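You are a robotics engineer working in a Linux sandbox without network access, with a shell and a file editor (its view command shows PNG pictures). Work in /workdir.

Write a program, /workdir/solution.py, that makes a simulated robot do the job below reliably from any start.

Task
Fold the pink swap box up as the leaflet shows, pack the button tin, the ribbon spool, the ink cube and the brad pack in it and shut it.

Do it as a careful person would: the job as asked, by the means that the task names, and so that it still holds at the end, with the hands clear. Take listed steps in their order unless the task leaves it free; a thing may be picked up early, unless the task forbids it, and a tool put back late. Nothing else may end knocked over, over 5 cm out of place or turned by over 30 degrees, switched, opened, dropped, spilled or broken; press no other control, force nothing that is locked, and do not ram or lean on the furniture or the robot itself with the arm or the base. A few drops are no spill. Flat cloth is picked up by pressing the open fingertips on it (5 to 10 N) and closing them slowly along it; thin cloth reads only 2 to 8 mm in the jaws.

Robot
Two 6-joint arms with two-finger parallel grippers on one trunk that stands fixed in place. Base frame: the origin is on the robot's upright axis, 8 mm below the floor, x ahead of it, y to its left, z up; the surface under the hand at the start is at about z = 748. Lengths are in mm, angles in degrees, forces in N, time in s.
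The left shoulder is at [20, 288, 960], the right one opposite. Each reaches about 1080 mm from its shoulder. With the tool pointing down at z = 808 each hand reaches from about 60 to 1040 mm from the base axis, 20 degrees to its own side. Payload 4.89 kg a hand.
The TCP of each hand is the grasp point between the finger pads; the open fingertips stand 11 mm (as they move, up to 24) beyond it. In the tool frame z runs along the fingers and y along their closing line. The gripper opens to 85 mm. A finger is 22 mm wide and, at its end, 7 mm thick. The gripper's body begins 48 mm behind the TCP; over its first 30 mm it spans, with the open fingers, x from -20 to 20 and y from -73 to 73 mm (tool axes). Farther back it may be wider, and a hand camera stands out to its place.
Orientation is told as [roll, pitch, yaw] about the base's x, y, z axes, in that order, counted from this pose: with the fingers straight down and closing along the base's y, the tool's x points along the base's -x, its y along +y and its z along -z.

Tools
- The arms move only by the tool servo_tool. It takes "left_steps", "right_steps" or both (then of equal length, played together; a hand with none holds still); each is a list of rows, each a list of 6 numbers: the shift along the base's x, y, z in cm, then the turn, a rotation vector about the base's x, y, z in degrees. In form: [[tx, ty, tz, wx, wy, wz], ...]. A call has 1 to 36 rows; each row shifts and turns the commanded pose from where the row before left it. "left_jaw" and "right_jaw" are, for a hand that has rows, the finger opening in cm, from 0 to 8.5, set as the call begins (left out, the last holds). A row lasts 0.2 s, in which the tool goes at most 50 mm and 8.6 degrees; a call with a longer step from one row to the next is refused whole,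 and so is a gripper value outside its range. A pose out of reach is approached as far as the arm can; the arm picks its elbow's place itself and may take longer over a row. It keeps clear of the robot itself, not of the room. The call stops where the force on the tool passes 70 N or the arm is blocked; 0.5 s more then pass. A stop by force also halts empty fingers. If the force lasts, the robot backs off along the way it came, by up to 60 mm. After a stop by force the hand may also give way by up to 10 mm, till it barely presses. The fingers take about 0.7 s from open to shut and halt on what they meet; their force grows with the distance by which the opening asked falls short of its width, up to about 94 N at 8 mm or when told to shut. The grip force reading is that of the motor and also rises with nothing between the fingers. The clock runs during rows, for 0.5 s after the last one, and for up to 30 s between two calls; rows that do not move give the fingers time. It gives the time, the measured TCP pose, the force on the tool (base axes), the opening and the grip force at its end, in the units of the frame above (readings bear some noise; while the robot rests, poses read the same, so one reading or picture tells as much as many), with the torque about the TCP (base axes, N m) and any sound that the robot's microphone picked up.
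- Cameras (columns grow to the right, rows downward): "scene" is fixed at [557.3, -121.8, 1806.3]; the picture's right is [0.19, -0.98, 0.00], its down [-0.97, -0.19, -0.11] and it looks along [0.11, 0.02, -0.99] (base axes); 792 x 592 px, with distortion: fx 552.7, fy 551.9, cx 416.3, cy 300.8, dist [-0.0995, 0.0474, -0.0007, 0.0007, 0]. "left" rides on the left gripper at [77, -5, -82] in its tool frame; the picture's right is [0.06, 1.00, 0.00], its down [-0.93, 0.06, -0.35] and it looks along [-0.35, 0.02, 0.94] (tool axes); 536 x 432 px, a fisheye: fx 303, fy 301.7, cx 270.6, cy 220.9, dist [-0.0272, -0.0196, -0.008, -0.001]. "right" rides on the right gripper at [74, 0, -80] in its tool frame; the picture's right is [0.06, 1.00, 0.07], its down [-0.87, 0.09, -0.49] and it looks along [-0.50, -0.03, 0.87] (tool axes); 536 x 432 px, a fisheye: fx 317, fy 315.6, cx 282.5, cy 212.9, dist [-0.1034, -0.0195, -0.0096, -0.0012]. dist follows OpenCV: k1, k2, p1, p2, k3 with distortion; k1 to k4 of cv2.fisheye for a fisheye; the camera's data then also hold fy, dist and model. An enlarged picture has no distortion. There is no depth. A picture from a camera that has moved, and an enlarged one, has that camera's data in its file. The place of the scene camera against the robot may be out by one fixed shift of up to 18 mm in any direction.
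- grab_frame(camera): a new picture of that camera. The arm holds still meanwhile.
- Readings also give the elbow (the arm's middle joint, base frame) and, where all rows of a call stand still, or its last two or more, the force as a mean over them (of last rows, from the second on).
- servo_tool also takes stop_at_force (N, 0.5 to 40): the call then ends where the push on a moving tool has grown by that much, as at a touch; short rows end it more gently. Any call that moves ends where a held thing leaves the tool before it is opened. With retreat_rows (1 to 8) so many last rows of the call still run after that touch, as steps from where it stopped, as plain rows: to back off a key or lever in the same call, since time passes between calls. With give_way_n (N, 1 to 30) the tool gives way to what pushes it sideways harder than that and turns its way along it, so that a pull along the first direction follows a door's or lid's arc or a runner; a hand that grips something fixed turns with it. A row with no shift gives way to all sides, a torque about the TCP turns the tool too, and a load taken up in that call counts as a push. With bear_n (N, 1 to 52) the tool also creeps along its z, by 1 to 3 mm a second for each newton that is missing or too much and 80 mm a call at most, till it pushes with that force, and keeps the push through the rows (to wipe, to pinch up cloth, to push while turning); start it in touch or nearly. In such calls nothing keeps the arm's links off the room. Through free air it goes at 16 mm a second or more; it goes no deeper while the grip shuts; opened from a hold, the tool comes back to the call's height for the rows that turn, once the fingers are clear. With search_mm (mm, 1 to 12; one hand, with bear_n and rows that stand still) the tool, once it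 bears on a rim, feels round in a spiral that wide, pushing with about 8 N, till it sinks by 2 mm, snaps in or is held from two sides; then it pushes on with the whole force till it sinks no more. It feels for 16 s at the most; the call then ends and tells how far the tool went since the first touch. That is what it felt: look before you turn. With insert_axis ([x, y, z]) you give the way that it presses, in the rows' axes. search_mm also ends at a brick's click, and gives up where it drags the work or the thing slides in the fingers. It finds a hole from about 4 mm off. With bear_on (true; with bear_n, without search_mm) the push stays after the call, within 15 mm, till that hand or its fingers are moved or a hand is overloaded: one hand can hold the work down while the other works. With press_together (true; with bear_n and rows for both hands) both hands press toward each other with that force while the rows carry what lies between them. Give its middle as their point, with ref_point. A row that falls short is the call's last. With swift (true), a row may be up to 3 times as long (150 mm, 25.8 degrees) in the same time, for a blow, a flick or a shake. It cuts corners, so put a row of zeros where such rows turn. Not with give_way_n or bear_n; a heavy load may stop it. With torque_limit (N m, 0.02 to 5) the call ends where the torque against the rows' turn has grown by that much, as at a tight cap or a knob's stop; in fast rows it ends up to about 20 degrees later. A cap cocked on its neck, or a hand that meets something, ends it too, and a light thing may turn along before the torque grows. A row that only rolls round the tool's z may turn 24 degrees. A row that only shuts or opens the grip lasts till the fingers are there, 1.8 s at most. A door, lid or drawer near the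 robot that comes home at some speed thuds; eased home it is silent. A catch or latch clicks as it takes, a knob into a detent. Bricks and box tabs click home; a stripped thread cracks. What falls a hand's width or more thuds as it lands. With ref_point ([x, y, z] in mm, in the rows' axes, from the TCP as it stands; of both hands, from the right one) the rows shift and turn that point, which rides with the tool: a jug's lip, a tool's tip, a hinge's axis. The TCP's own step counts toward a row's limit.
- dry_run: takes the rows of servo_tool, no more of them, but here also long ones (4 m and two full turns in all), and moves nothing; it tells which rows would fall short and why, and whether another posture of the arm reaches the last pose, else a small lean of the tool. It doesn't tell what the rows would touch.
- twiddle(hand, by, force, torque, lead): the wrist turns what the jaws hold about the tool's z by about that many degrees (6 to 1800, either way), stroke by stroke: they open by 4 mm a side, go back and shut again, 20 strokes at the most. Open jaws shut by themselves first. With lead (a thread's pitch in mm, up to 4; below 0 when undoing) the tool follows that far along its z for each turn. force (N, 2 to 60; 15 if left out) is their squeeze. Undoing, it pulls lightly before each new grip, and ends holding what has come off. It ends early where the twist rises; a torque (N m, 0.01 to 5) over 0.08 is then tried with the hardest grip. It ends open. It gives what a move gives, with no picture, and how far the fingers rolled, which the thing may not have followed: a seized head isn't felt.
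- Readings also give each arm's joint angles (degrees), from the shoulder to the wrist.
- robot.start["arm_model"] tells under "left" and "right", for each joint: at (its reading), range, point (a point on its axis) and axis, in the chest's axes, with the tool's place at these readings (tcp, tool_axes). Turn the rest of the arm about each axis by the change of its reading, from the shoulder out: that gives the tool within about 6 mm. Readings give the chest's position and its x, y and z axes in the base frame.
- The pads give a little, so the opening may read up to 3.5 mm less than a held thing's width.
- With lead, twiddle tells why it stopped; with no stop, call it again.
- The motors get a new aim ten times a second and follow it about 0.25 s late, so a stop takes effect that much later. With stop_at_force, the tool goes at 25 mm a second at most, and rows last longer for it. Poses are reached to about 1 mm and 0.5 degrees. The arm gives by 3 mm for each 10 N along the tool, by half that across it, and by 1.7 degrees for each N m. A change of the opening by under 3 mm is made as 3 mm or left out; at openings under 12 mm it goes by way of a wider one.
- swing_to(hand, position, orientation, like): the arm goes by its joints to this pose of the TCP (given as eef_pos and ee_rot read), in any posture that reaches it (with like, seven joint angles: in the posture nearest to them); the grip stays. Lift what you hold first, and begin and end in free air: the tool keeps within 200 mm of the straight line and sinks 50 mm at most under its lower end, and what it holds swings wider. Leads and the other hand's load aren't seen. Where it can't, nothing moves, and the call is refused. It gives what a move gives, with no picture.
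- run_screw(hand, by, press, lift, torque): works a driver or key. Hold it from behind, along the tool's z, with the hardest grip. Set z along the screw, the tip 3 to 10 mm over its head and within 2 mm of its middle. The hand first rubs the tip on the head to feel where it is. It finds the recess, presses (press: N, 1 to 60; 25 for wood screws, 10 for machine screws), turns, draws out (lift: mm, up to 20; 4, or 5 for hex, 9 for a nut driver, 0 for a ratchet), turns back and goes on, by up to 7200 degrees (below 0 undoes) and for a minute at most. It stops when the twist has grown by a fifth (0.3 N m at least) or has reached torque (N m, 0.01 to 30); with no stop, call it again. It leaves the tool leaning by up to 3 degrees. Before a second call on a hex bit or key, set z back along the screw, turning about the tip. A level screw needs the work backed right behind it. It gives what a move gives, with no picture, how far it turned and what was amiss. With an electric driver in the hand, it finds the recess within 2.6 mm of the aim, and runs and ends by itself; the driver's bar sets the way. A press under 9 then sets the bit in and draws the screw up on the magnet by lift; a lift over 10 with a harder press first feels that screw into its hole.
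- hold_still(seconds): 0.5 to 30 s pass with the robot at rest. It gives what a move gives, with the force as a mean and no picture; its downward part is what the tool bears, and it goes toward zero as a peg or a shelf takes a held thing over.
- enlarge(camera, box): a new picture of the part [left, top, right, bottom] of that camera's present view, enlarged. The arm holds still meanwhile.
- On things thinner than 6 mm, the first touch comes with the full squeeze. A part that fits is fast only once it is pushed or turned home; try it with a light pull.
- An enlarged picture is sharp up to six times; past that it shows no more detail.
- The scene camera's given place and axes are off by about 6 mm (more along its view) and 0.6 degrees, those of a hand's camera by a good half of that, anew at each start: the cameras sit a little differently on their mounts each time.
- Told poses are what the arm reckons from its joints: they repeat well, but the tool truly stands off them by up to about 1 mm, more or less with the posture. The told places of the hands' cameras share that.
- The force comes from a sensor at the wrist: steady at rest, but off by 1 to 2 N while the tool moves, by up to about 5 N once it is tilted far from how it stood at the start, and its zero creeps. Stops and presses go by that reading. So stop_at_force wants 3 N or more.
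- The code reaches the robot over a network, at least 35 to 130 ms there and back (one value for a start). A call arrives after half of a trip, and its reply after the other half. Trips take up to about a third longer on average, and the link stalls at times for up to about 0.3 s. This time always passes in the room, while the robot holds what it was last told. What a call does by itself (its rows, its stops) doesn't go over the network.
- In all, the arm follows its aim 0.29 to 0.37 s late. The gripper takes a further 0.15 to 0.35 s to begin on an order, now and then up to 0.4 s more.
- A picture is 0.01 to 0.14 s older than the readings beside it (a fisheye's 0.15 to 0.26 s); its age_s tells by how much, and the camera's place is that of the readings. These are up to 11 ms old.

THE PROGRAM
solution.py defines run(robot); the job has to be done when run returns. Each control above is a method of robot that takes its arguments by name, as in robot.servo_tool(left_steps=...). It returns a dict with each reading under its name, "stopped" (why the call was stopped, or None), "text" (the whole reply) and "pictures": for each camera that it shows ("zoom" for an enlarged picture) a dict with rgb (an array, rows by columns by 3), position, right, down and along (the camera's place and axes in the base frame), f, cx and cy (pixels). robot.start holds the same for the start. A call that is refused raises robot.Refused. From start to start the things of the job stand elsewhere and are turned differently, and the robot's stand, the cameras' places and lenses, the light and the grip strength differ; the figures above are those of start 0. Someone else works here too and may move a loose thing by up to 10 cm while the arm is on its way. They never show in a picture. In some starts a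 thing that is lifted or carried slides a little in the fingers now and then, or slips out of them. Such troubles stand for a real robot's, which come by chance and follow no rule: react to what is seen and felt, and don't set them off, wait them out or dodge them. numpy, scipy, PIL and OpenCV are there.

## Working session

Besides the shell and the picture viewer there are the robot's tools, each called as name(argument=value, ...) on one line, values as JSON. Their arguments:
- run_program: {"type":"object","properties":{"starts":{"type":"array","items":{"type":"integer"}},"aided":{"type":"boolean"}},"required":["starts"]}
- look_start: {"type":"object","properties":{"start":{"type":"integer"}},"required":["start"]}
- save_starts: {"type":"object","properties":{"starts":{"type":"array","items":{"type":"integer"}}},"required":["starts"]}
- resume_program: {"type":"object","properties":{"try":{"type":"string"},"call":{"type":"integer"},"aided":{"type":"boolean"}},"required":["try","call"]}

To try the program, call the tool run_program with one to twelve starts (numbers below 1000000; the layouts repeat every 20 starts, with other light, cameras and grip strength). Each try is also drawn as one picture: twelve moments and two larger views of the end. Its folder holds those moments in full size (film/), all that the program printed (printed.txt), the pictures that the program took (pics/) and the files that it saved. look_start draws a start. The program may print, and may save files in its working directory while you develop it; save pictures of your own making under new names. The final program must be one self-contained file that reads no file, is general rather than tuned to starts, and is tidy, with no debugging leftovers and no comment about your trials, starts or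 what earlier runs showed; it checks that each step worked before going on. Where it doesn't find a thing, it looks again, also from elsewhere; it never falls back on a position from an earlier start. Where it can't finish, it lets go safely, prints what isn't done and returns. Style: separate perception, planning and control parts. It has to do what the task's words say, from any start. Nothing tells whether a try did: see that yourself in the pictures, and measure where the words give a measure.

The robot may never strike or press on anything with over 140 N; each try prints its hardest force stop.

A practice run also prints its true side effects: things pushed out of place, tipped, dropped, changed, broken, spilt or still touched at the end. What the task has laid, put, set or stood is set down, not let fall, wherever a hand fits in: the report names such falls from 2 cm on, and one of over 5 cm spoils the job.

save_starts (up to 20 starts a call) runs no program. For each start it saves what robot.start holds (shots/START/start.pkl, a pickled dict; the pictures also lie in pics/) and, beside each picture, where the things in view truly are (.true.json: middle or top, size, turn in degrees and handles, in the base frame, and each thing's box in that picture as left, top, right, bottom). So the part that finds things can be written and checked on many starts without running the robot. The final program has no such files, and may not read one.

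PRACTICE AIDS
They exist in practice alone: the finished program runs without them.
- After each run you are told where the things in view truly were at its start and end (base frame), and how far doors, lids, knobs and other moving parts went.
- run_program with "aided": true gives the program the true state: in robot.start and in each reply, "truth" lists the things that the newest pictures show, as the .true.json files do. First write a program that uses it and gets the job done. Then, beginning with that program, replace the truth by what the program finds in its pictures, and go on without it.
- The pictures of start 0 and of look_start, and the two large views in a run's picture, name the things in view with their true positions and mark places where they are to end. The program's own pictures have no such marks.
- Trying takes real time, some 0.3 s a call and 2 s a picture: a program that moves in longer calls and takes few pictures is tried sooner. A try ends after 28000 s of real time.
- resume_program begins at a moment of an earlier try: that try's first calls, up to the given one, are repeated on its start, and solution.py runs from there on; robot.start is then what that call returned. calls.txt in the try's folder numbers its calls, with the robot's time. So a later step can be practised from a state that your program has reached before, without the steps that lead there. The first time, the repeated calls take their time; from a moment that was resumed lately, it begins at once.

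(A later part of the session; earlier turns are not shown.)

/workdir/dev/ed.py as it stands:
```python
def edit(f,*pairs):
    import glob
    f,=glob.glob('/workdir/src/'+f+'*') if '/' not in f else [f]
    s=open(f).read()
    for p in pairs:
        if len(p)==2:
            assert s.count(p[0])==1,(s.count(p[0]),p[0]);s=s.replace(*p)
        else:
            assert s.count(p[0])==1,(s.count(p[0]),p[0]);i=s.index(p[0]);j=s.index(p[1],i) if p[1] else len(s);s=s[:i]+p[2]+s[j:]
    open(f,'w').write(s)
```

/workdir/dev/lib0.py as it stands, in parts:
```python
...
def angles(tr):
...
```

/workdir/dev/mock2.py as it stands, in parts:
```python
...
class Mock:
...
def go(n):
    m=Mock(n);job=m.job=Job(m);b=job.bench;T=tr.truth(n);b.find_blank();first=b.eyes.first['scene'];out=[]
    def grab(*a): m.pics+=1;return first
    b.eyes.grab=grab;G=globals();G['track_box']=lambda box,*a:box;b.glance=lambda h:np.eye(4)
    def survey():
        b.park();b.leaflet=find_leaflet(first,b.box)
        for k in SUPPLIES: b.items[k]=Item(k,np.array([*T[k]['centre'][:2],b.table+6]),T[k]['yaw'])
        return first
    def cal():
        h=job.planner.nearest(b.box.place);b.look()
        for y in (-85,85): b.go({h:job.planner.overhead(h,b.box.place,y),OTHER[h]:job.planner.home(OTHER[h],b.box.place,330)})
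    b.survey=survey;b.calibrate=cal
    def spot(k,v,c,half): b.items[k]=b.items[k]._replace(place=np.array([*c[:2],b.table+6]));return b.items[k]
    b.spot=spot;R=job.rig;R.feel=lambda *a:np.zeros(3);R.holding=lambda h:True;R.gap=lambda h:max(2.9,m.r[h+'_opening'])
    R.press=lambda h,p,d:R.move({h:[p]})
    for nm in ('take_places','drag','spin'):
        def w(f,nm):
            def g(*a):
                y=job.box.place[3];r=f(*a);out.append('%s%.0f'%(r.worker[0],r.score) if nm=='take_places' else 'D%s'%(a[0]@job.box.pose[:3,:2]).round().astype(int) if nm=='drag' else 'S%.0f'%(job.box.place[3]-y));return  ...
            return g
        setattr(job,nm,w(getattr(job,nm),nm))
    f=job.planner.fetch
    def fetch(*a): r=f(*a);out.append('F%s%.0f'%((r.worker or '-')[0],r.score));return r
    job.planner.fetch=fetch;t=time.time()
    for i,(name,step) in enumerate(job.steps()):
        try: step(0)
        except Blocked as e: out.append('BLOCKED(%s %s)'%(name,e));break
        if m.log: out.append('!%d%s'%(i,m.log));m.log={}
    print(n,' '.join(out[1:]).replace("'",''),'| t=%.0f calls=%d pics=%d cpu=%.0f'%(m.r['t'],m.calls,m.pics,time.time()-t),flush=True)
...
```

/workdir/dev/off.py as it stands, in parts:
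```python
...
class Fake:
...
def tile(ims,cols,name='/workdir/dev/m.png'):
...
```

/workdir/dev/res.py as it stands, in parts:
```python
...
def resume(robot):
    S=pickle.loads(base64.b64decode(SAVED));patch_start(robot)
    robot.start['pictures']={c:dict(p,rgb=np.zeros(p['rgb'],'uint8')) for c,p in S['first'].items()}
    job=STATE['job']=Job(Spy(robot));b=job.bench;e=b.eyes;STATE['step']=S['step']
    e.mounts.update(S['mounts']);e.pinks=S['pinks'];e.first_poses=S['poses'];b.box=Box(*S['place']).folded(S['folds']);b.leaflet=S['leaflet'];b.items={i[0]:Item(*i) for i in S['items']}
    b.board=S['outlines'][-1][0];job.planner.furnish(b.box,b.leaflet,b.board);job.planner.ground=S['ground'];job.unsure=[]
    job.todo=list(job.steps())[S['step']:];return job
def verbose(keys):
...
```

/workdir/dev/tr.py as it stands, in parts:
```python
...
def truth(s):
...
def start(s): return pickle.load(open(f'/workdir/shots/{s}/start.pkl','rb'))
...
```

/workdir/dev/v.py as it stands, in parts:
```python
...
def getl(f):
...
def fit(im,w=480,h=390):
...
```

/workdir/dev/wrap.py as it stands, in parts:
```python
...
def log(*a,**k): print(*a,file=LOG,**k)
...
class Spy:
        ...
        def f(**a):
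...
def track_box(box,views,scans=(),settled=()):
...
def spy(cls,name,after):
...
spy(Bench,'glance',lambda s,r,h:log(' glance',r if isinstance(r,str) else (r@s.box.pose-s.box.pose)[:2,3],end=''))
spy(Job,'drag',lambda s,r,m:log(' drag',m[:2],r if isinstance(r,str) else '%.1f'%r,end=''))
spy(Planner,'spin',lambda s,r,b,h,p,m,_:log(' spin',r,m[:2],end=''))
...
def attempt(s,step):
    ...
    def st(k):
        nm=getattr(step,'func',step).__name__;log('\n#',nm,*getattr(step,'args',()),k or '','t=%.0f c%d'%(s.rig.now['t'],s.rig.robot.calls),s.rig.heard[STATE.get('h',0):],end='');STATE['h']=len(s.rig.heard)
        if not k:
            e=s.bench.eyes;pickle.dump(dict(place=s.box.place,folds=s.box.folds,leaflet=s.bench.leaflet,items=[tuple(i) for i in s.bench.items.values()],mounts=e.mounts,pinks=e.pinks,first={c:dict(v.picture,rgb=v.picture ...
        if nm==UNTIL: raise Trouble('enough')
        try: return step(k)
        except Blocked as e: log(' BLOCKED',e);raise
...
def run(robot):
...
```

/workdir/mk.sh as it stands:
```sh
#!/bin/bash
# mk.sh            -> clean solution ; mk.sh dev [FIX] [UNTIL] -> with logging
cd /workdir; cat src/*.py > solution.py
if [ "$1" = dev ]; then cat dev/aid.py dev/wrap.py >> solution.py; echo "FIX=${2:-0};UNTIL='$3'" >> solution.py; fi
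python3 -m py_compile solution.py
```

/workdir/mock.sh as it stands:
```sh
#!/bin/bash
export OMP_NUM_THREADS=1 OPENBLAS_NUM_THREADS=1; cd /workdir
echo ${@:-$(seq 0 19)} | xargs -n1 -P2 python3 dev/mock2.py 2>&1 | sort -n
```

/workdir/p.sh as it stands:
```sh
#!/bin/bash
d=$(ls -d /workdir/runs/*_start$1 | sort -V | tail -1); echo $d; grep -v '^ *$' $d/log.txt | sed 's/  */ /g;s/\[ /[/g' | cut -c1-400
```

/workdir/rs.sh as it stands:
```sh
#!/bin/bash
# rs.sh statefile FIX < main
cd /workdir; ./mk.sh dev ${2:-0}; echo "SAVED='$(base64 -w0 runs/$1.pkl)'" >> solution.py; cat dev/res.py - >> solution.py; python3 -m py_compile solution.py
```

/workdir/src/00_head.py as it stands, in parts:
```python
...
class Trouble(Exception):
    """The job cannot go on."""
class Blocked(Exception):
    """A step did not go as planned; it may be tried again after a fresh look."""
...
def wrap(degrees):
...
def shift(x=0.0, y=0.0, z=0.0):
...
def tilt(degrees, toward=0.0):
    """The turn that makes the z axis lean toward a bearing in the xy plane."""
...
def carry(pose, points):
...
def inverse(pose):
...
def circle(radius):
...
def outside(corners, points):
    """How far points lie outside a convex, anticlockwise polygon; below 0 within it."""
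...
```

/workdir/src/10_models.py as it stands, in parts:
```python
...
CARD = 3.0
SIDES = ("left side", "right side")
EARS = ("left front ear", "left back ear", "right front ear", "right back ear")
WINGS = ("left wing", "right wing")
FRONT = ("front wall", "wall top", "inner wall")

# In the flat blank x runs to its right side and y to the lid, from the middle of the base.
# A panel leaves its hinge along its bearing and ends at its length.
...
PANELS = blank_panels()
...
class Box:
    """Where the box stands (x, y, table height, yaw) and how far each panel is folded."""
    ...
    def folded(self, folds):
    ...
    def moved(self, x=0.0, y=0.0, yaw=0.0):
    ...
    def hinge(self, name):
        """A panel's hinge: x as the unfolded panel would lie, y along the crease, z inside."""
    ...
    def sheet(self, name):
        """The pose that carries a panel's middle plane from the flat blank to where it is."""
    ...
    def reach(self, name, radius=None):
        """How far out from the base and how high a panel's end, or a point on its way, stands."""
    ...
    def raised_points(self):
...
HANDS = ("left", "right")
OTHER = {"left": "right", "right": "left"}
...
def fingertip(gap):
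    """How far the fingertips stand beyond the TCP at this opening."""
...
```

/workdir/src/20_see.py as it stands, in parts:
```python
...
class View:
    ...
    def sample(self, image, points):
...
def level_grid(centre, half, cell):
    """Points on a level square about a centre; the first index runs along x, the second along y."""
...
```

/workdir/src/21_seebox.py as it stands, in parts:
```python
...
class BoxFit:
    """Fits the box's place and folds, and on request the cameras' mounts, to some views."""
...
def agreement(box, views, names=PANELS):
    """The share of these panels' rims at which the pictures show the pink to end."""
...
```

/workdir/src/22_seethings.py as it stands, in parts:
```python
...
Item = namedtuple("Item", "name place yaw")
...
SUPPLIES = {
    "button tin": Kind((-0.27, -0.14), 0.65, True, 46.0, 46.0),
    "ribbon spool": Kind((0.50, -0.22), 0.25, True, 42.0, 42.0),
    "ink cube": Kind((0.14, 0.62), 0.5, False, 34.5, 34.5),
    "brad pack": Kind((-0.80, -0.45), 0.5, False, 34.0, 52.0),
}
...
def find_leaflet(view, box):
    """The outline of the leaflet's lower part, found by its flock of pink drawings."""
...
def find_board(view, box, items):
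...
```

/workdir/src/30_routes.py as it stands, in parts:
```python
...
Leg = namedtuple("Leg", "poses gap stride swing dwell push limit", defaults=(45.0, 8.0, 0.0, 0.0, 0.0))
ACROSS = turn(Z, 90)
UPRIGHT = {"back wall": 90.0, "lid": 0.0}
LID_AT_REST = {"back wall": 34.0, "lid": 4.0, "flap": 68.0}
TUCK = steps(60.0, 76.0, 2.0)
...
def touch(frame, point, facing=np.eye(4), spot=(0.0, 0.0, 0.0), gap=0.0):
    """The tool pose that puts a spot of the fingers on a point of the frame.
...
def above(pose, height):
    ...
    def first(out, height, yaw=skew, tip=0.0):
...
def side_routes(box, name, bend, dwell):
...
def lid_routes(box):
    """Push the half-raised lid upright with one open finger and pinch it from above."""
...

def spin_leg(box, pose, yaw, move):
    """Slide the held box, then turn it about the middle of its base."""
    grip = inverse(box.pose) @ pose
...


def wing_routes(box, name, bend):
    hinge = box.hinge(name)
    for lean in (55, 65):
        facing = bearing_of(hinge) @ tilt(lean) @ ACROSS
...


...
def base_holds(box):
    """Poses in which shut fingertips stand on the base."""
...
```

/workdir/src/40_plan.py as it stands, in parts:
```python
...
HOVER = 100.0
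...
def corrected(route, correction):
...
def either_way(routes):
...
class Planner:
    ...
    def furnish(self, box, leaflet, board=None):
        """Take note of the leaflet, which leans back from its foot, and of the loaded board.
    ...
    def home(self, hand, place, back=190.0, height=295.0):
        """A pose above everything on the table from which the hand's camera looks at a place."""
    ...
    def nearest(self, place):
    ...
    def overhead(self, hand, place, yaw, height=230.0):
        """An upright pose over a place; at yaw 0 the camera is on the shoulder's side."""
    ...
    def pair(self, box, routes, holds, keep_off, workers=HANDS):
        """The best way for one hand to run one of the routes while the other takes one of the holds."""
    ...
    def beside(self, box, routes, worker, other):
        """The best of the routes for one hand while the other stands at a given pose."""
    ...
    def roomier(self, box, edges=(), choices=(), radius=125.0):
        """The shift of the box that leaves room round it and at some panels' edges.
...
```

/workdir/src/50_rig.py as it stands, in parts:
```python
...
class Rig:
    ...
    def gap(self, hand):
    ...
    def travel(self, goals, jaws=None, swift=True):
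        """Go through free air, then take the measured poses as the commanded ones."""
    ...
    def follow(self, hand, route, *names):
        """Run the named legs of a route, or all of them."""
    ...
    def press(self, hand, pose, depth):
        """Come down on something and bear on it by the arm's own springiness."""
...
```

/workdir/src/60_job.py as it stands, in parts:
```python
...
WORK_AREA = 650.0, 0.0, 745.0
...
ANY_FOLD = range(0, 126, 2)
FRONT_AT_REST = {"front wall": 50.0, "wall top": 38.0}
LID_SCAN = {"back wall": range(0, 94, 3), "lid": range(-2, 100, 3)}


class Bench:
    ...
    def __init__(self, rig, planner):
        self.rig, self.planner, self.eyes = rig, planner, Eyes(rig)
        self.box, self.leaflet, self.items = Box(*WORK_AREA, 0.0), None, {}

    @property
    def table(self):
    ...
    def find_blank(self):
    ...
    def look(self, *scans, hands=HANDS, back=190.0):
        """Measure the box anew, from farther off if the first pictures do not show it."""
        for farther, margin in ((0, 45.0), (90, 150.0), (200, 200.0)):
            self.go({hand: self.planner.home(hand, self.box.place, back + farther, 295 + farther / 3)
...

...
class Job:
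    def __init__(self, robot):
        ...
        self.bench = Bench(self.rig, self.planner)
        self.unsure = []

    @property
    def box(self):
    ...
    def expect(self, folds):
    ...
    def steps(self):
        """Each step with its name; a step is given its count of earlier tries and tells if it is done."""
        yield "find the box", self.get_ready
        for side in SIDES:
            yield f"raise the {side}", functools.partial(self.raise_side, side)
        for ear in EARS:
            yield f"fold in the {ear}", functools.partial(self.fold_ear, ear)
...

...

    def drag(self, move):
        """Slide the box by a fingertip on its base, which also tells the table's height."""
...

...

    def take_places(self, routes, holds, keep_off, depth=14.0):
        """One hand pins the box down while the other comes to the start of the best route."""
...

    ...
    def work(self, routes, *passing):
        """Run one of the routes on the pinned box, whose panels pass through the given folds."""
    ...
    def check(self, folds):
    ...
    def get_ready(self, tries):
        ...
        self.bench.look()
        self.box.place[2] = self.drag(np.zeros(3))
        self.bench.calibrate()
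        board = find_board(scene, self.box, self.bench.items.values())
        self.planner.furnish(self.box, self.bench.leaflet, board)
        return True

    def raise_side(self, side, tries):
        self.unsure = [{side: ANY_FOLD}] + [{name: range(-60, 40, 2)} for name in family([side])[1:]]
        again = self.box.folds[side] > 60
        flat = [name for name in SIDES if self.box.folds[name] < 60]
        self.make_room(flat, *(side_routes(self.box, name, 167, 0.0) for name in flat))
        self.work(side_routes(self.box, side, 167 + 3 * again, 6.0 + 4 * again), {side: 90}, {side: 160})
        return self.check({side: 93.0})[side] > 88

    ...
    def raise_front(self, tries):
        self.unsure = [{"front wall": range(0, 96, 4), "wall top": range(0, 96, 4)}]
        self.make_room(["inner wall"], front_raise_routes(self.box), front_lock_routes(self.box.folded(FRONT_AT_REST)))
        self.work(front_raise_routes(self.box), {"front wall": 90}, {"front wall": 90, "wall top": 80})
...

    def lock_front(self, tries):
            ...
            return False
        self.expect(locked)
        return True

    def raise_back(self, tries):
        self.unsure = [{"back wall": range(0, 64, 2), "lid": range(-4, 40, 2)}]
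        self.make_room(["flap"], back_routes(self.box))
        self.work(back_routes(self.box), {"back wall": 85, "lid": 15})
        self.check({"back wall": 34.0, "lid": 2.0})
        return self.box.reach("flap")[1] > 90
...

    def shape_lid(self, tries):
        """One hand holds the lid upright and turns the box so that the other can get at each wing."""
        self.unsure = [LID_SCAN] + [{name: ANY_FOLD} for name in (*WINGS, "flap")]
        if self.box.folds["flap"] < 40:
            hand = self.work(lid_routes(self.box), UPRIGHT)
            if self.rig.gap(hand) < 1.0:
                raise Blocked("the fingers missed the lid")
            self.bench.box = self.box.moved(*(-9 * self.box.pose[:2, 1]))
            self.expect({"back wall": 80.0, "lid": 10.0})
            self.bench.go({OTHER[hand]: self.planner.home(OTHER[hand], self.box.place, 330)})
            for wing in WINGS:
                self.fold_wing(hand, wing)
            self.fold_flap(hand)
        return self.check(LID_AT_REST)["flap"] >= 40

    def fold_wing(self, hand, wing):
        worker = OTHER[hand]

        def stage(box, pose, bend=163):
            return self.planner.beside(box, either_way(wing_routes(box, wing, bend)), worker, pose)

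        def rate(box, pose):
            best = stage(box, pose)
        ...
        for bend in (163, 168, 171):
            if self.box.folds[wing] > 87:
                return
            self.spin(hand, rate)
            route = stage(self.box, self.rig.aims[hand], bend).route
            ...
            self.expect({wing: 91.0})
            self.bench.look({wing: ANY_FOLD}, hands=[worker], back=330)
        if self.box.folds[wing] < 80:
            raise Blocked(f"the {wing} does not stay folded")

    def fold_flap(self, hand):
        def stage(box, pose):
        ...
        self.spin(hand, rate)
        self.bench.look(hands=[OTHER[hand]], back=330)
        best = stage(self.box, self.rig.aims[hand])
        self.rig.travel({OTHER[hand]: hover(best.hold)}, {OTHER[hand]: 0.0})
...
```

View /workdir/dev/m.png

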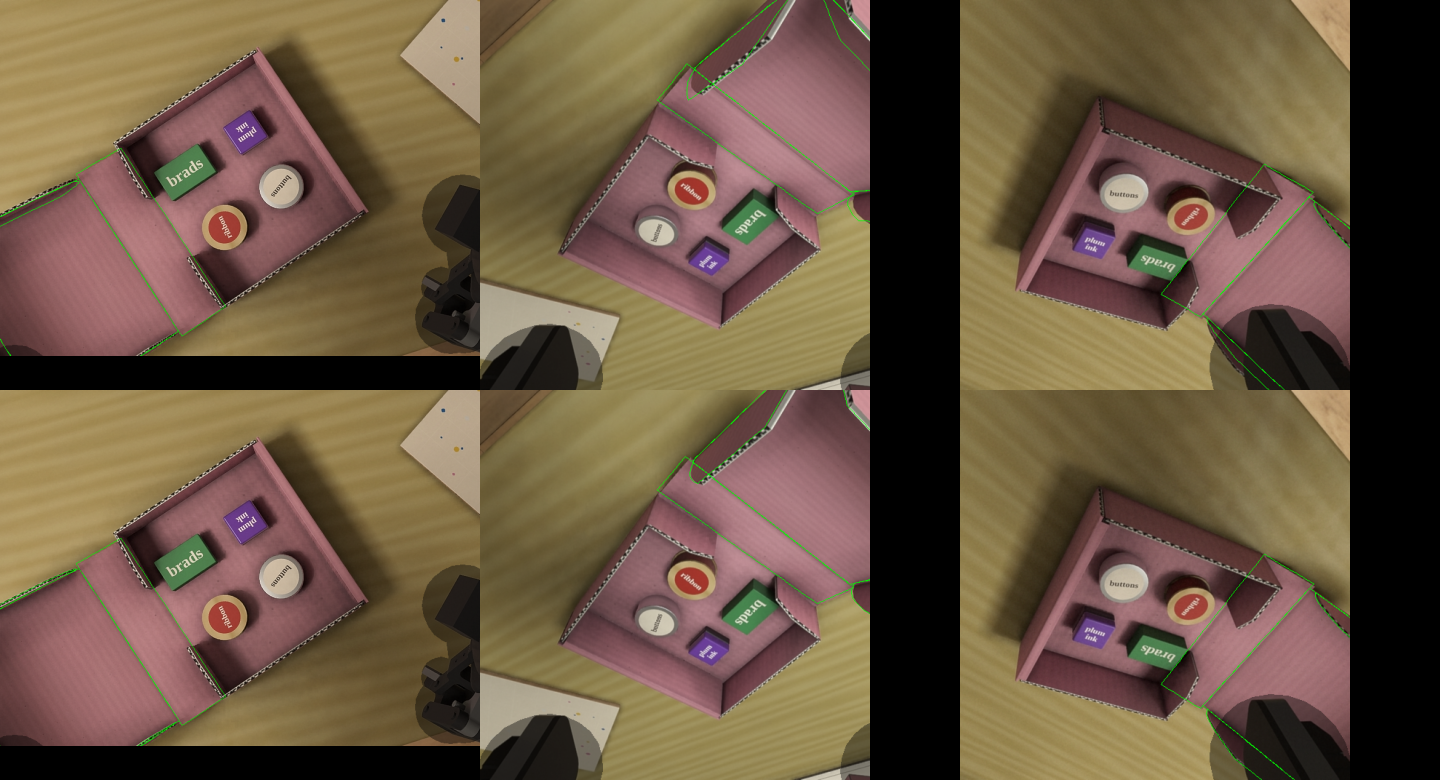

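```bash
cd /workdir && cat > dev/t3.py <<'E'
exec(open('/workdir/dev/off.py').read())
for n in map(int,sys.argv[1:]):
    job=Job(Fake(tr.start(n)));b=job.bench;T=tr.truth(n);b.find_blank();first=b.eyes.first['scene'];b.leaflet=find_leaflet(first,b.box)
    for k in SUPPLIES: b.items[k]=Item(k,np.array([*T[k]['centre'][:2],b.table+6]),T[k]['yaw'])
    job.planner.furnish(b.box,b.leaflet,find_board(first,b.box,b.items.values()));box=b.box;out=[]
    for s in SIDES:
        keep=np.vstack([box.folded({s:f}).raised_points() for f in (90,160)])
        st=job.planner.pair(box,either_way(side_routes(box,s,167,0)),base_holds(box),keep)
        zone=carry(box.hinge(s),circle(1.0)*(25,50,0)+(58.3)*X)
        out.append('%s %.0f room %s'%(s[0],st.score,[round(outside(o,zone).min()-k) for o,k in job.planner.outlines]))
    print(n,out)
E
export OMP_NUM_THREADS=1; seq 0 19 | xargs -n10 -P2 python3 dev/t3.py | sort -n
```

```text
0 ['l 37 room [375, 362]', 'r 37 room [151, 148]']
1 ['l 37 room [406, 151]', 'r 28 room [106, 271]']
2 ['l 37 room [428, 304]', 'r 37 room [144, 215]']
3 ['l 37 room [330, 281]', 'r 37 room [169, 92]']
4 ['l 37 room [390, 307]', 'r 37 room [119, 176]']
5 ['l 37 room [455, 271]', 'r 37 room [186, 45]']
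6 ['l 37 room [243, 299]', 'r 25 room [364, 13]']
7 ['l 37 room [362, 342]', 'r 37 room [117, 103]']
8 ['l 37 room [273, 287]', 'r 25 room [401, 15]']
9 ['l 37 room [300, 343]', 'r 37 room [219, 109]']
10 ['l 37 room [335, 358]', 'r 37 room [247, 60]']
11 ['l 37 room [179, 372]', 'r 37 room [426, 128]']
12 ['l 37 room [374, 377]', 'r 37 room [332, 105]']
13 ['l 37 room [367, 340]', 'r 37 room [328, 67]']
14 ['l 37 room [385, 307]', 'r 37 room [202, 120]']
15 ['l 37 room [412, 150]', 'r 37 room [117, 303]']
16 ['l 37 room [409, 168]', 'r 37 room [193, 226]']
17 ['l 35 room [324, 294]', 'r -0 room [225, 1]']
18 ['l 21 room [95, 149]', 'r 35 room [244, 376]']
19 ['l 37 room [126, 258]', 'r 37 room [265, 70]']
```

```bash
cd /workdir && python3 - <<'E'
exec(open('dev/ed.py').read())
edit('10',('''FRONT = ("front wall", "wall top", "inner wall")
''','''FRONT = ("front wall", "wall top", "inner wall")
TRAY = SIDES + EARS + FRONT
'''))
edit('30',('def spin_leg','def wing_routes','''def slide_routes(box, move):
    """Take the box by a raised side and slide it over the table."""
    for name, lean in itertools.product(SIDES, (0, 20, -20)):
        if box.folds[name] > 75:
            start = touch(box.hinge(name), (0, 0, 28), tilt(lean, 90) @ ACROSS)
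            end = shift(*move) @ start
            yield {"near": Leg([above(start, 90), start], 40.0, 30.0),
                   "pinch": Leg([start] * 3, 0.0),
                   "slide": Leg([end], 0.0, 15.0),
                   "open": Leg([end] * 3, 40.0),
                   "leave": Leg([above(end, 90)], 40.0)}


def spin_leg(box, pose, yaw, move):
    """Slide the held box, then turn it about the middle of its base."""
    grip = inverse(box.pose) @ pose
    return Leg([box.moved(*move[:2], part).pose @ grip for part in steps(0, yaw, 7.9)], 0.0, 15.0)


'''),
('''LID_AT_REST = {"back wall": 34.0, "lid": 4.0, "flap": 68.0}''','''LID_AT_REST = {"back wall": 25.0, "lid": 12.0, "flap": 68.0}'''))
edit('60',
('''        self.box, self.leaflet, self.items = Box(*WORK_AREA, 0.0), None, {}
''','''        self.box, self.settled = Box(*WORK_AREA, 0.0), set()
        self.leaflet, self.items = None, {}
'''),
('''        for farther, margin in ((0, 45.0)''','''    def spot(''','''        extremes = [{name: angles[end] for ranges in scans for name, angles in ranges.items()} for end in (0, -1)]
        points = np.vstack([self.box.folded(folds).points()[::5] for folds in ({}, *extremes)])
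        for farther, margin in ((0, 45.0), (90, 150.0), (200, 200.0)):
            self.go({hand: self.planner.home(hand, self.box.place, back + farther, 295 + farther / 3)
                     for hand in hands})
            around = (points[:, None] + circle(margin)).reshape(-1, 3)
            views = [self.eyes.grab(camera, around) for camera in ("scene", *hands)]
            found = track_box(self.box, views, scans, self.settled)
            if found:
                self.box = found
                return views
        raise Trouble("the box is not to be seen")

    def glance(self, hands):
        """A last look from where the hands are; gives the small correction that it calls for."""
        views, before = [self.eyes.grab(hand) for hand in hands], self.box.pose
        bent = [name for name, fold in self.box.folds.items() if abs(fold) > 10 and name not in self.settled]
        found = BoxFit(self.box, views, bent).run((5, 3))
        if agreement(found, views) < 0.4 or np.abs(found.place - self.box.place).max() > 5:
            raise Blocked("the box is no longer where it was")
        self.box.place = found.place
        return found.pose @ inverse(before)

'''),
('    def drag(self, move):','    def take_places','''    def sound_table(self):
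        """The table's height, felt with a fingertip on the box's base."""
        hand, spot = self.planner.nearest(self.box.place), carry(self.box.pose, CARD * Z)
        pose = self.planner.overhead(hand, spot, 0, fingertip(0))
        self.rig.travel({hand: above(pose, HOVER), OTHER[hand]: self.planner.home(OTHER[hand], spot, 330)},
                        {hand: 0.0})
        self.rig.press(hand, pose, 8.0)
        height = self.rig.pose(hand)[2, 3] - fingertip(0) - CARD
        self.rig.move({hand: [above(pose, 5), above(pose, HOVER)]})
        return height

    def make_room(self, edge, *choices):
        """Slide the box, if need be, to where a panel's edge lies free and some routes are in reach."""
        move = self.planner.roomier(self.box, [edge], choices)
        routes = either_way(slide_routes(self.box, move))
        if not (move.any() and routes):
            return
        homes = {hand: self.planner.home(hand, self.box.place, 330) for hand in HANDS}
        score, hand, route, _ = max((self.planner.beside(self.box, routes, hand, homes[OTHER[hand]])
                                     for hand in HANDS), key=lambda stage: stage.score)
        if score > 0:
            self.bench.go({**homes, hand: route["near"].poses[0]})
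            self.rig.follow(hand, corrected(route, self.bench.glance(HANDS)))
            self.bench.box = self.box.moved(*move[:2])
            self.bench.look()

'''),
('self.box.place[2] = self.drag(np.zeros(3))','self.box.place[2] = self.sound_table()'),
('''        for side in SIDES:
            yield f"raise the {side}", functools.partial(self.raise_side, side)
''','''        yield "raise one side", functools.partial(self.raise_side, 0)
        yield "raise the other side", functools.partial(self.raise_side, 1)
'''),
('''        self.planner.furnish(self.box, self.bench.leaflet, board)
''','''        self.planner.furnish(self.box, self.bench.leaflet, board)
        self.sides = sorted(SIDES, key=lambda side: np.linalg.norm(
            self.planner.roomier(self.box, [side], [side_routes(self.box, side, 167, 0.0)])))
'''),
('''    def raise_side(self, side, tries):
''','''    def raise_side(self, index, tries):
        side = self.sides[index]
'''),
('''        flat = [name for name in SIDES if self.box.folds[name] < 60]
        self.make_room(flat, *(side_routes(self.box, name, 167, 0.0) for name in flat))
''','''        self.make_room(side, side_routes(self.box, side, 167, 0.0))
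'''),
('self.make_room(["inner wall"],','self.make_room("inner wall",'),
('self.make_room(["flap"],','self.make_room("flap",'),
('''        self.unsure = []

    @property''','''        self.sides, self.unsure = SIDES, []

    @property'''),
('''        self.expect(locked)
        return True
''','''        self.expect({**locked, **dict.fromkeys(SIDES + EARS[::2], 90.0)})
        self.bench.settled.update(TRAY)
        return True
'''),
('''        self.check({"back wall": 34.0, "lid": 2.0})''','''        self.check({**LID_AT_REST, "flap": 0.0})'''),
('    def shape_lid','    def fold_wing','''    def shape_lid(self, tries):
        """One hand holds the lid upright and turns the box so that the other can get at each wing."""
        self.unsure = [LID_SCAN] + [{name: ANY_FOLD} for name in (*WINGS, "flap")]
        if self.box.folds["flap"] < 40:
            hand = self.work(lid_routes(self.box), UPRIGHT)
            if self.rig.gap(hand) < 1.0:
                raise Blocked("the fingers missed the lid")
            self.bench.box = self.box.moved(*(-18 * self.box.pose[:2, 1]))
            self.look_past(hand)
            for wing in WINGS:
                self.fold_wing(hand, wing)
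            self.fold_flap(hand)
        return self.check(LID_AT_REST)["flap"] >= 40

    def look_past(self, hand, *scans):
        """Look with the free hand; the lid stands upright in the other, which tells how the back wall leans."""
        self.bench.look(HELD_LID_SCAN, *scans, hands=[OTHER[hand]], back=330)
        out = carry(inverse(self.box.hinge("back wall")), self.rig.pose(hand)[:3, 3])[0]
        lean = np.degrees(np.arcsin(np.clip(out / PANELS["back wall"].length, 0, 0.7)))
        self.expect({"back wall": 90 - lean, "lid": lean, "flap": 0.0})

'''),
('''            if self.box.folds[wing] > 87:
                return
''','''            if self.box.folds[wing] > 87:
                break
'''),
('''            self.bench.look({wing: ANY_FOLD}, hands=[worker], back=330)
        if self.box.folds[wing] < 80:
            raise Blocked(f"the {wing} does not stay folded")
''','''            self.look_past(hand, {wing: ANY_FOLD})
        if self.box.folds[wing] < 80:
            raise Blocked(f"the {wing} does not stay folded")
        self.bench.settled.add(wing)
'''),
('''        self.bench.look(hands=[OTHER[hand]], back=330)
''','''        self.look_past(hand)
'''),
('''            self.bench.box = self.box.moved(*(-18 * self.box.pose[:2, 1]))
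''','''            self.bench.box = self.box.moved(*(-18 * self.box.pose[:2, 1])).folded({"back wall": 69.0, "lid": 21.0})
'''),
('''LID_SCAN = {"back wall": range(0, 94, 3), "lid": range(-2, 100, 3)}
''','''LID_SCAN = {"back wall": range(0, 94, 3), "lid": range(-2, 100, 3)}
HELD_LID_SCAN = {"back wall": range(48, 94, 3), "lid": range(0, 44, 3)}
'''))
edit('/workdir/dev/wrap.py',('''spy(Job,'drag',lambda s,r,m:log(' drag',m[:2],r if isinstance(r,str) else '%.1f'%r,end=''))''','''spy(Planner,'roomier',lambda s,r,*a:r.any() and log(' room',r[:2],end=''))'''),
('dict(place=s.box.place,folds=s.box.folds,','dict(place=s.box.place,folds=s.box.folds,settled=s.bench.settled,sides=s.sides,'))
edit('/workdir/dev/res.py',("job.unsure=[]\n","job.unsure=[];b.settled=S.get('settled',set(TRAY) if S['step']>10 else set());job.sides=S.get('sides',SIDES)\n"))
edit('/workdir/dev/mock2.py',("('take_places','drag','spin')","('take_places','make_room','spin')"),
("y=job.box.place[3];r=f(*a);out.append('%s%.0f'%(r.worker[0],r.score) if nm=='take_places' else 'D%s'%(a[0]@job.box.pose[:3,:2]).round().astype(int) if nm=='drag' else 'S%.0f'%(job.box.place[3]-y));return r",
"y=job.box.place.copy();r=f(*a);d=job.box.place-y\n                if nm!='make_room' or d.any(): out.append('%s%.0f'%(r.worker[0],r.score) if nm=='take_places' else 'D%s'%(d[:3]@job.box.pose[:3,:2]).round().astype(int) if nm=='make_room' else 'S%.0f'%d[3])\n                return r"))
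E
time ./mock.sh
```

```text
0 r35 l37 l39 r39 l38 r35 r28 l38 l37 S45 S-135 S90 Fr28 Fr29 Fr27 Fr29 l37 | t=415 calls=189 pics=58 cpu=33
1 l18 r39 l38 l37 l39 r35 r28 l38 l37 S0 S-120 S75 Fr28 Fr29 Fr28 Fr28 l37 | t=410 calls=189 pics=58 cpu=28
2 r35 l37 l39 r39 l39 r35 r28 l39 l37 S30 S-75 S30 Fr27 Fr29 Fr28 Fr28 l37 | t=411 calls=189 pics=58 cpu=32
3 r35 l39 l39 r39 l38 r35 r28 D[-12 -46] l39 l37 S-150 S15 S135 Fr27 Fr29 Fr27 Fr29 l37 | t=428 calls=196 pics=61 cpu=31
4 r35 r39 l39 r39 l39 r35 r28 l39 l37 S30 S-75 S15 Fr28 Fr29 Fr27 Fr29 l37 | t=409 calls=189 pics=58 cpu=33
5 r35 l39 l39 r5 l39 D[16 29] r35 r25 l39 l37 S30 S-45 S15 Fr27 Fr29 Fr27 Fr27 l36 | t=417 calls=196 pics=61 cpu=34
6 D[-14  -5] r35 l39 l39 l38 r39 l35 l26 D[ 24 -24] r38 r37 S-15 S-75 S-60 Fr28 Fr29 Fr27 Fr28 r15 | t=438 calls=203 pics=64 cpu=31
7 r35 l37 l39 r39 l37 r35 r28 l39 l37 S15 S-105 S90 Fr28 Fr29 Fr27 Fr29 l37 | t=410 calls=189 pics=58 cpu=31
8 D[-14  -5] r35 l39 l39 l38 r38 l35 l25 D[  5 -14] r38 r37 S45 S-135 S-75 Fr28 Fr29 Fr28 Fr29 l31 | t=436 calls=203 pics=64 cpu=31
9 r35 r39 l39 r39 l39 r35 l23 D[ 22 -72] l39 l37 S-135 S150 S0 Fr27 Fr29 Fr27 Fr28 l37 | t=429 calls=196 pics=61 cpu=30
10 l33 l39 l39 r38 r39 r35 r27 D[-16 -58] l38 l37 S-135 S150 S0 Fr28 Fr29 Fr27 Fr29 l34 | t=435 calls=196 pics=61 cpu=30
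11 r34 l39 l39 l38 r38 l35 l26 r39 r37 S15 S-60 S45 Fr27 Fr28 Fr27 Fr24 r34 | t=417 calls=189 pics=58 cpu=27
12 r35 l39 l39 r38 r39 l25 l25 D[ 56 -78] r34 r37 S15 S-120 S0 Fr27 Fr29 Fr27 Fr29 r37 | t=426 calls=196 pics=61 cpu=32
13 r35 r27 l39 r39 l39 D[49 23] l32 l25 D[ -2 -15] l37 l37 S-135 S165 S0 Fr27 Fr29 Fr28 Fr28 l37 | t=439 calls=203 pics=64 cpu=30
14 r35 l39 l38 r38 r39 D[-16  83] r31 r14 D[ -1 -54] l38 l37 S45 S-45 S30 Fr24 Fr28 Fr25 Fr27 l37 | t=439 calls=203 pics=64 cpu=35
15 l35 r39 l39 r39 l39 r35 r28 l39 l37 S0 S-150 S105 Fr28 Fr29 Fr28 Fr27 l37 | t=415 calls=189 pics=58 cpu=34
16 l35 r39 l39 l38 l39 D[14 26] r35 r28 D[ 52 -62] l38 l37 S-15 S150 S-135 Fr28 Fr29 Fr28 Fr27 l37 | t=443 calls=203 pics=64 cpu=30
17 D[-29 -69] l20 r39 l39 r39 l39 r35 r28 l39 l37 S-255 S120 S135 Fl25 Fl29 Fl27 Fl29 l37 | t=440 calls=196 pics=61 cpu=25
18 D[  5 208] l35 l39 r39 l39 l37 l35 l28 r39 r37 S105 S-60 S-15 Fr28 Fr29 Fr27 Fr22 r37 | t=426 calls=196 pics=61 cpu=23
19 r35 l39 r39 l38 r38 l35 l28 D[  -8 -117] r39 r37 S60 S-120 S60 Fr28 Fr29 Fr27 Fr28 r30 | t=432 calls=196 pics=61 cpu=32
real	5m28.242s
user	9m48.936s
sys	0m14.333s
```

```bash
cd /workdir && ./rs.sh 040_start13/state_341 <<'E'
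def main(job):
    job.expect({**dict.fromkeys(TRAY,90.0),**LID_AT_REST,'left back ear':87,'right back ear':87,'left wing':91,'right wing':97});job.bench.settled.update(WINGS)
    verbose('bw l f')
    job.attempt(job.todo[0][1])
E
```

```text
(no output)
```

resume_program(try="040_start13", call=341, aided=true)

```text
start 13: the program ran to its end; ended at 653 s after 22 calls; force stops 0; side effects: none; picture: runs/044_start13/film.png
truly, at the start (base frame, mm): pink swap box middle [486.0, 154.0, 751.0], turned -81.0 degrees; button tin middle [634.0, -194.0, 765.0], turned 137.0 degrees; pink swap box inside top [488.0, 154.0, 753.0], turned -81.0 degrees; ribbon spool middle [616.0, -89.0, 766.0], turned 23.0 degrees; ink cube middle [666.0, -134.0, 765.0], turned 141.0 degrees; brad pack middle [576.0, -155.0, 765.0], turned -14.0 degrees; supplies board middle [628.0, -142.0, 753.0], turned 38.0 degrees; pink swap box lid middle [692.0, 186.0, 751.0], turned to 0.0 degrees (shut 90.0, open 0.0); pink swap box back wall middle [592.0, 170.0, 751.0], turned to -0.0 degrees (shut 90.0, open 0.0); pink swap box left lid wing middle [679.0, 292.0, 751.0], turned to 0.0 degrees (shut 90.0, open 0.0); pink swap box left back ear middle [573.0, 285.0, 751.0], turned to 0.0 degrees (shut 90.0, open 0.0); pink swap box right lid wing middle [712.0, 82.0, 751.0], turned to 0.0 degrees (shut 90.0, open 0.0); pink swap box lid flap middle [788.0, 201.0, 751.0], turned to 0.0 degrees (shut 90.0, open 0.0); pink swap box right back ear middle [609.0, 55.0, 751.0], turned to 0.0 degrees (shut 90.0, open 0.0); pink swap box left side middle [468.0, 269.0, 751.0], turned to 0.0 degrees (shut 90.0, open 0.0); pink swap box right side middle [504.0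, 39.0, 751.0], turned to 0.0 degrees (shut 90.0, open 0.0)
truly, at the end (base frame, mm): pink swap box middle [552.0, 147.0, 751.0], turned 23.0 degrees; button tin middle [539.0, 111.0, 762.0], turned 130.0 degrees; pink swap box inside top [551.0, 148.0, 753.0], turned 23.0 degrees; ribbon spool middle [510.0, 171.0, 763.0], turned 16.0 degrees; ink cube middle [597.0, 135.0, 762.0], turned 113.0 degrees; brad pack middle [570.0, 200.0, 762.0], turned -67.0 degrees; pink swap box left front ear middle [525.0, 50.0, 776.0], turned to 89.6 degrees (shut 90.0, open 0.0); pink swap box left back ear middle [463.0, 194.0, 776.0], turned to 89.5 degrees (shut 90.0, open 0.0); pink swap box wall top middle [583.0, 74.0, 801.0], turned to 88.0 degrees (shut 90.0, open 0.0); pink swap box back wall middle [520.0, 223.0, 776.0], turned to 87.7 degrees (shut 90.0, open 0.0); pink swap box left side middle [468.0, 111.0, 776.0], turned to 90.0 degrees (shut 90.0, open 0.0); pink swap box left lid wing middle [471.0, 117.0, 778.0], turned to 91.2 degrees (shut 90.0, open 0.0); pink swap box front wall middle [584.0, 71.0, 776.0], turned to 89.4 degrees (shut 90.0, open 0.0); pink swap box inner wall middle [581.0, 78.0, 777.0], turned to 91.1 degrees (shut 90.0, open 0.0); pink swap box lid middle [549.0, 153.0, 798.0], turned to 94.8 degrees (shut 90.0, open 0.0); pink swap box lid flap middle [579.0, 82.0, 774.0], turned to 84.9 degrees (shut 90.0, open 0.0)
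truly, parts that move: pink swap box lid turns from 90 (shut) to 0 (open) degrees: 0 at the start, -0.1 to 94.8 on the way, 94.8 at the end; pink swap box back wall turns from 90 (shut) to 0 (open) degrees: -0 at the start, -0 to 90.5 on the way, 87.7 at the end; pink swap box left lid wing turns from 90 (shut) to 0 (open) degrees: 0 at the start, 0 to 156.4 on the way, 91.2 at the end; pink swap box left back ear turns from 90 (shut) to 0 (open) degrees: 0 at the start, -38.1 to 150.6 on the way, 89.5 at the end; pink swap box right lid wing turns from 90 (shut) to 0 (open) degrees: 0 at the start, 0 to 162.2 on the way, 96.5 at the end; pink swap box lid flap turns from 90 (shut) to 0 (open) degrees: 0 at the start, -3.7 to 120.7 on the way, 84.9 at the end; pink swap box right back ear turns from 90 (shut) to 0 (open) degrees: 0 at the start, -39.5 to 146.4 on the way, 89.5 at the end; pink swap box left side turns from 90 (shut) to 0 (open) degrees: 0 at the start, 0 to 100.5 on the way, 90 at the end
```

```bash
cd /workdir && ./p.sh 13
```

```text
/workdir/runs/044_start13
# shut t=620 c0 
 c1 l[-77 178 284] F[1 0 -1] g85/0 r[-146 -127 284] F[1 -1 0] g85/0 t0 bw=23 l=13 f=67 
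 L1 [1.2 0.8 -0.7 0.1] 0.89 fw=90 wt=90(+2) iw=90 bw=21(-2) l=15(+3) f=66(-2) ls=90 rs=90 lfe=90 rfe=90 lbe=87 rbe=87 lw=91 rw=97
 c5 l[0 316 184] F[0 0 0] g85/0 r[-20 -131 156] F[0 0 0] g0/28 t0 l=13 f=67 glance [0.3 -0.4]
 c8 r[-20 -81 53] F[-2 0 9] g0/28 t0 l=13 f=67 press r 9N
 c9 l[-1 316 74] F[1 0 0] g85/0 t0 l=13 f=67 
 c10 l[0 51 64] F[0 0 4] g85/0 t0 bw=90 l=59 f=72 l:near+swing [0 0 4] t0 bw=90 l=59 f=72 
 c11 r[-20 -71 128] F[-1 1 0] g0/28 t0 bw=90 l=59 f=70 
 c12 r[-20 -57 99] F[-1 -4 1] g0/28 t0 bw=88 l=63 f=114 r:near+bend [-1 -4 1] t0 bw=88 l=63 f=114 lw=91 rw=97 
 c13 l[0 47 55] F[2 8 -2] g86/2 r[-20 -66 61] F[0 -7 1] g0/28 t0 bw=86 l=80 f=117 
 c14 r[-20 -86 107] F[-1 1 0] g0/28 t0 bw=86 l=79 f=92 r:away [-1 1 0] t0 bw=86 l=79 f=92 lw=91 rw=97 
 c15 l[0 41 45] F[1 -1 2] g85/0 t0 bw=88 l=93 f=87 l:down [1 -1 2] t0 bw=88 l=93 f=87 lw=91 rw=96 
 c16 r[-20 -52 50] F[1 1 1] g0/28 t0 bw=88 l=95 f=85 r:press [1 1 1] t0 bw=88 l=95 f=85 
 c17 l[0 132 175] F[1 0 0] g85/0 t0 l=95 f=85 l:leave [1 0 0] t0 l=95 f=85 lw=91 rw=96 
 c18 r[-20 -112 157] F[0 1 0] g0/28 t0 bw=88 l=95 f=85 r:leave [0 1 0] t0 bw=88 l=95 f=85 
 c19 l[-76 178 283] F[1 0 -1] g85/0 r[-146 -127 285] F[0 -1 -1] g85/0 t0 bw=88 l=95 f=85 
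 L2 [1.1 0.5 -0.7 -0.1] 0.86 fw=90 wt=90(+2) iw=90 bw=87 l=92(-3) f=70(-15) ls=90 rs=90 lfe=90 rfe=90 lbe=87(-2) rbe=87 lw=91 rw=97
```

```bash
cd /workdir && cat > dev/t2.py <<'E'
exec(open('/workdir/dev/v.py').read())
d,b,t=getl('044_start13/002');f=track_box(b,d['views'],d['scans'],d['settled']);views=d['views']
ims=[fit(v.picture['rgb']) for v in views]
grid=level_grid(np.array([0,208,-CARD/2]),64,1.5)
for lid in range(70,101,2):
    P=carry(f.folded({'back wall':88,'lid':lid}).sheet('lid'),grid)
    S=np.array([v.sample(v.pinkness,P) for v in views]);print(lid,np.corrcoef(S.reshape(3,-1))[[0,0,1],[1,2,2]].round(2).tolist())
    if lid==94: ims+=[fit(np.dstack([s*255]*3).astype('uint8')) for s in S]
tile(ims,3)
E
OMP_NUM_THREADS=1 python3 dev/t2.py
```

```text
70 [0.2, 0.07, 0.21]
72 [0.21, 0.12, 0.16]
74 [0.23, 0.17, 0.18]
76 [0.27, 0.23, 0.23]
78 [0.32, 0.3, 0.27]
80 [0.39, 0.39, 0.32]
82 [0.49, 0.48, 0.39]
84 [0.57, 0.57, 0.49]
86 [0.63, 0.65, 0.55]
88 [0.71, 0.74, 0.63]
90 [0.8, 0.84, 0.74]
92 [0.89, 0.93, 0.86]
94 [0.94, 0.99, 0.96]
96 [0.87, 0.94, 0.87]
98 [0.76, 0.84, 0.74]
100 [0.66, 0.76, 0.62]
```

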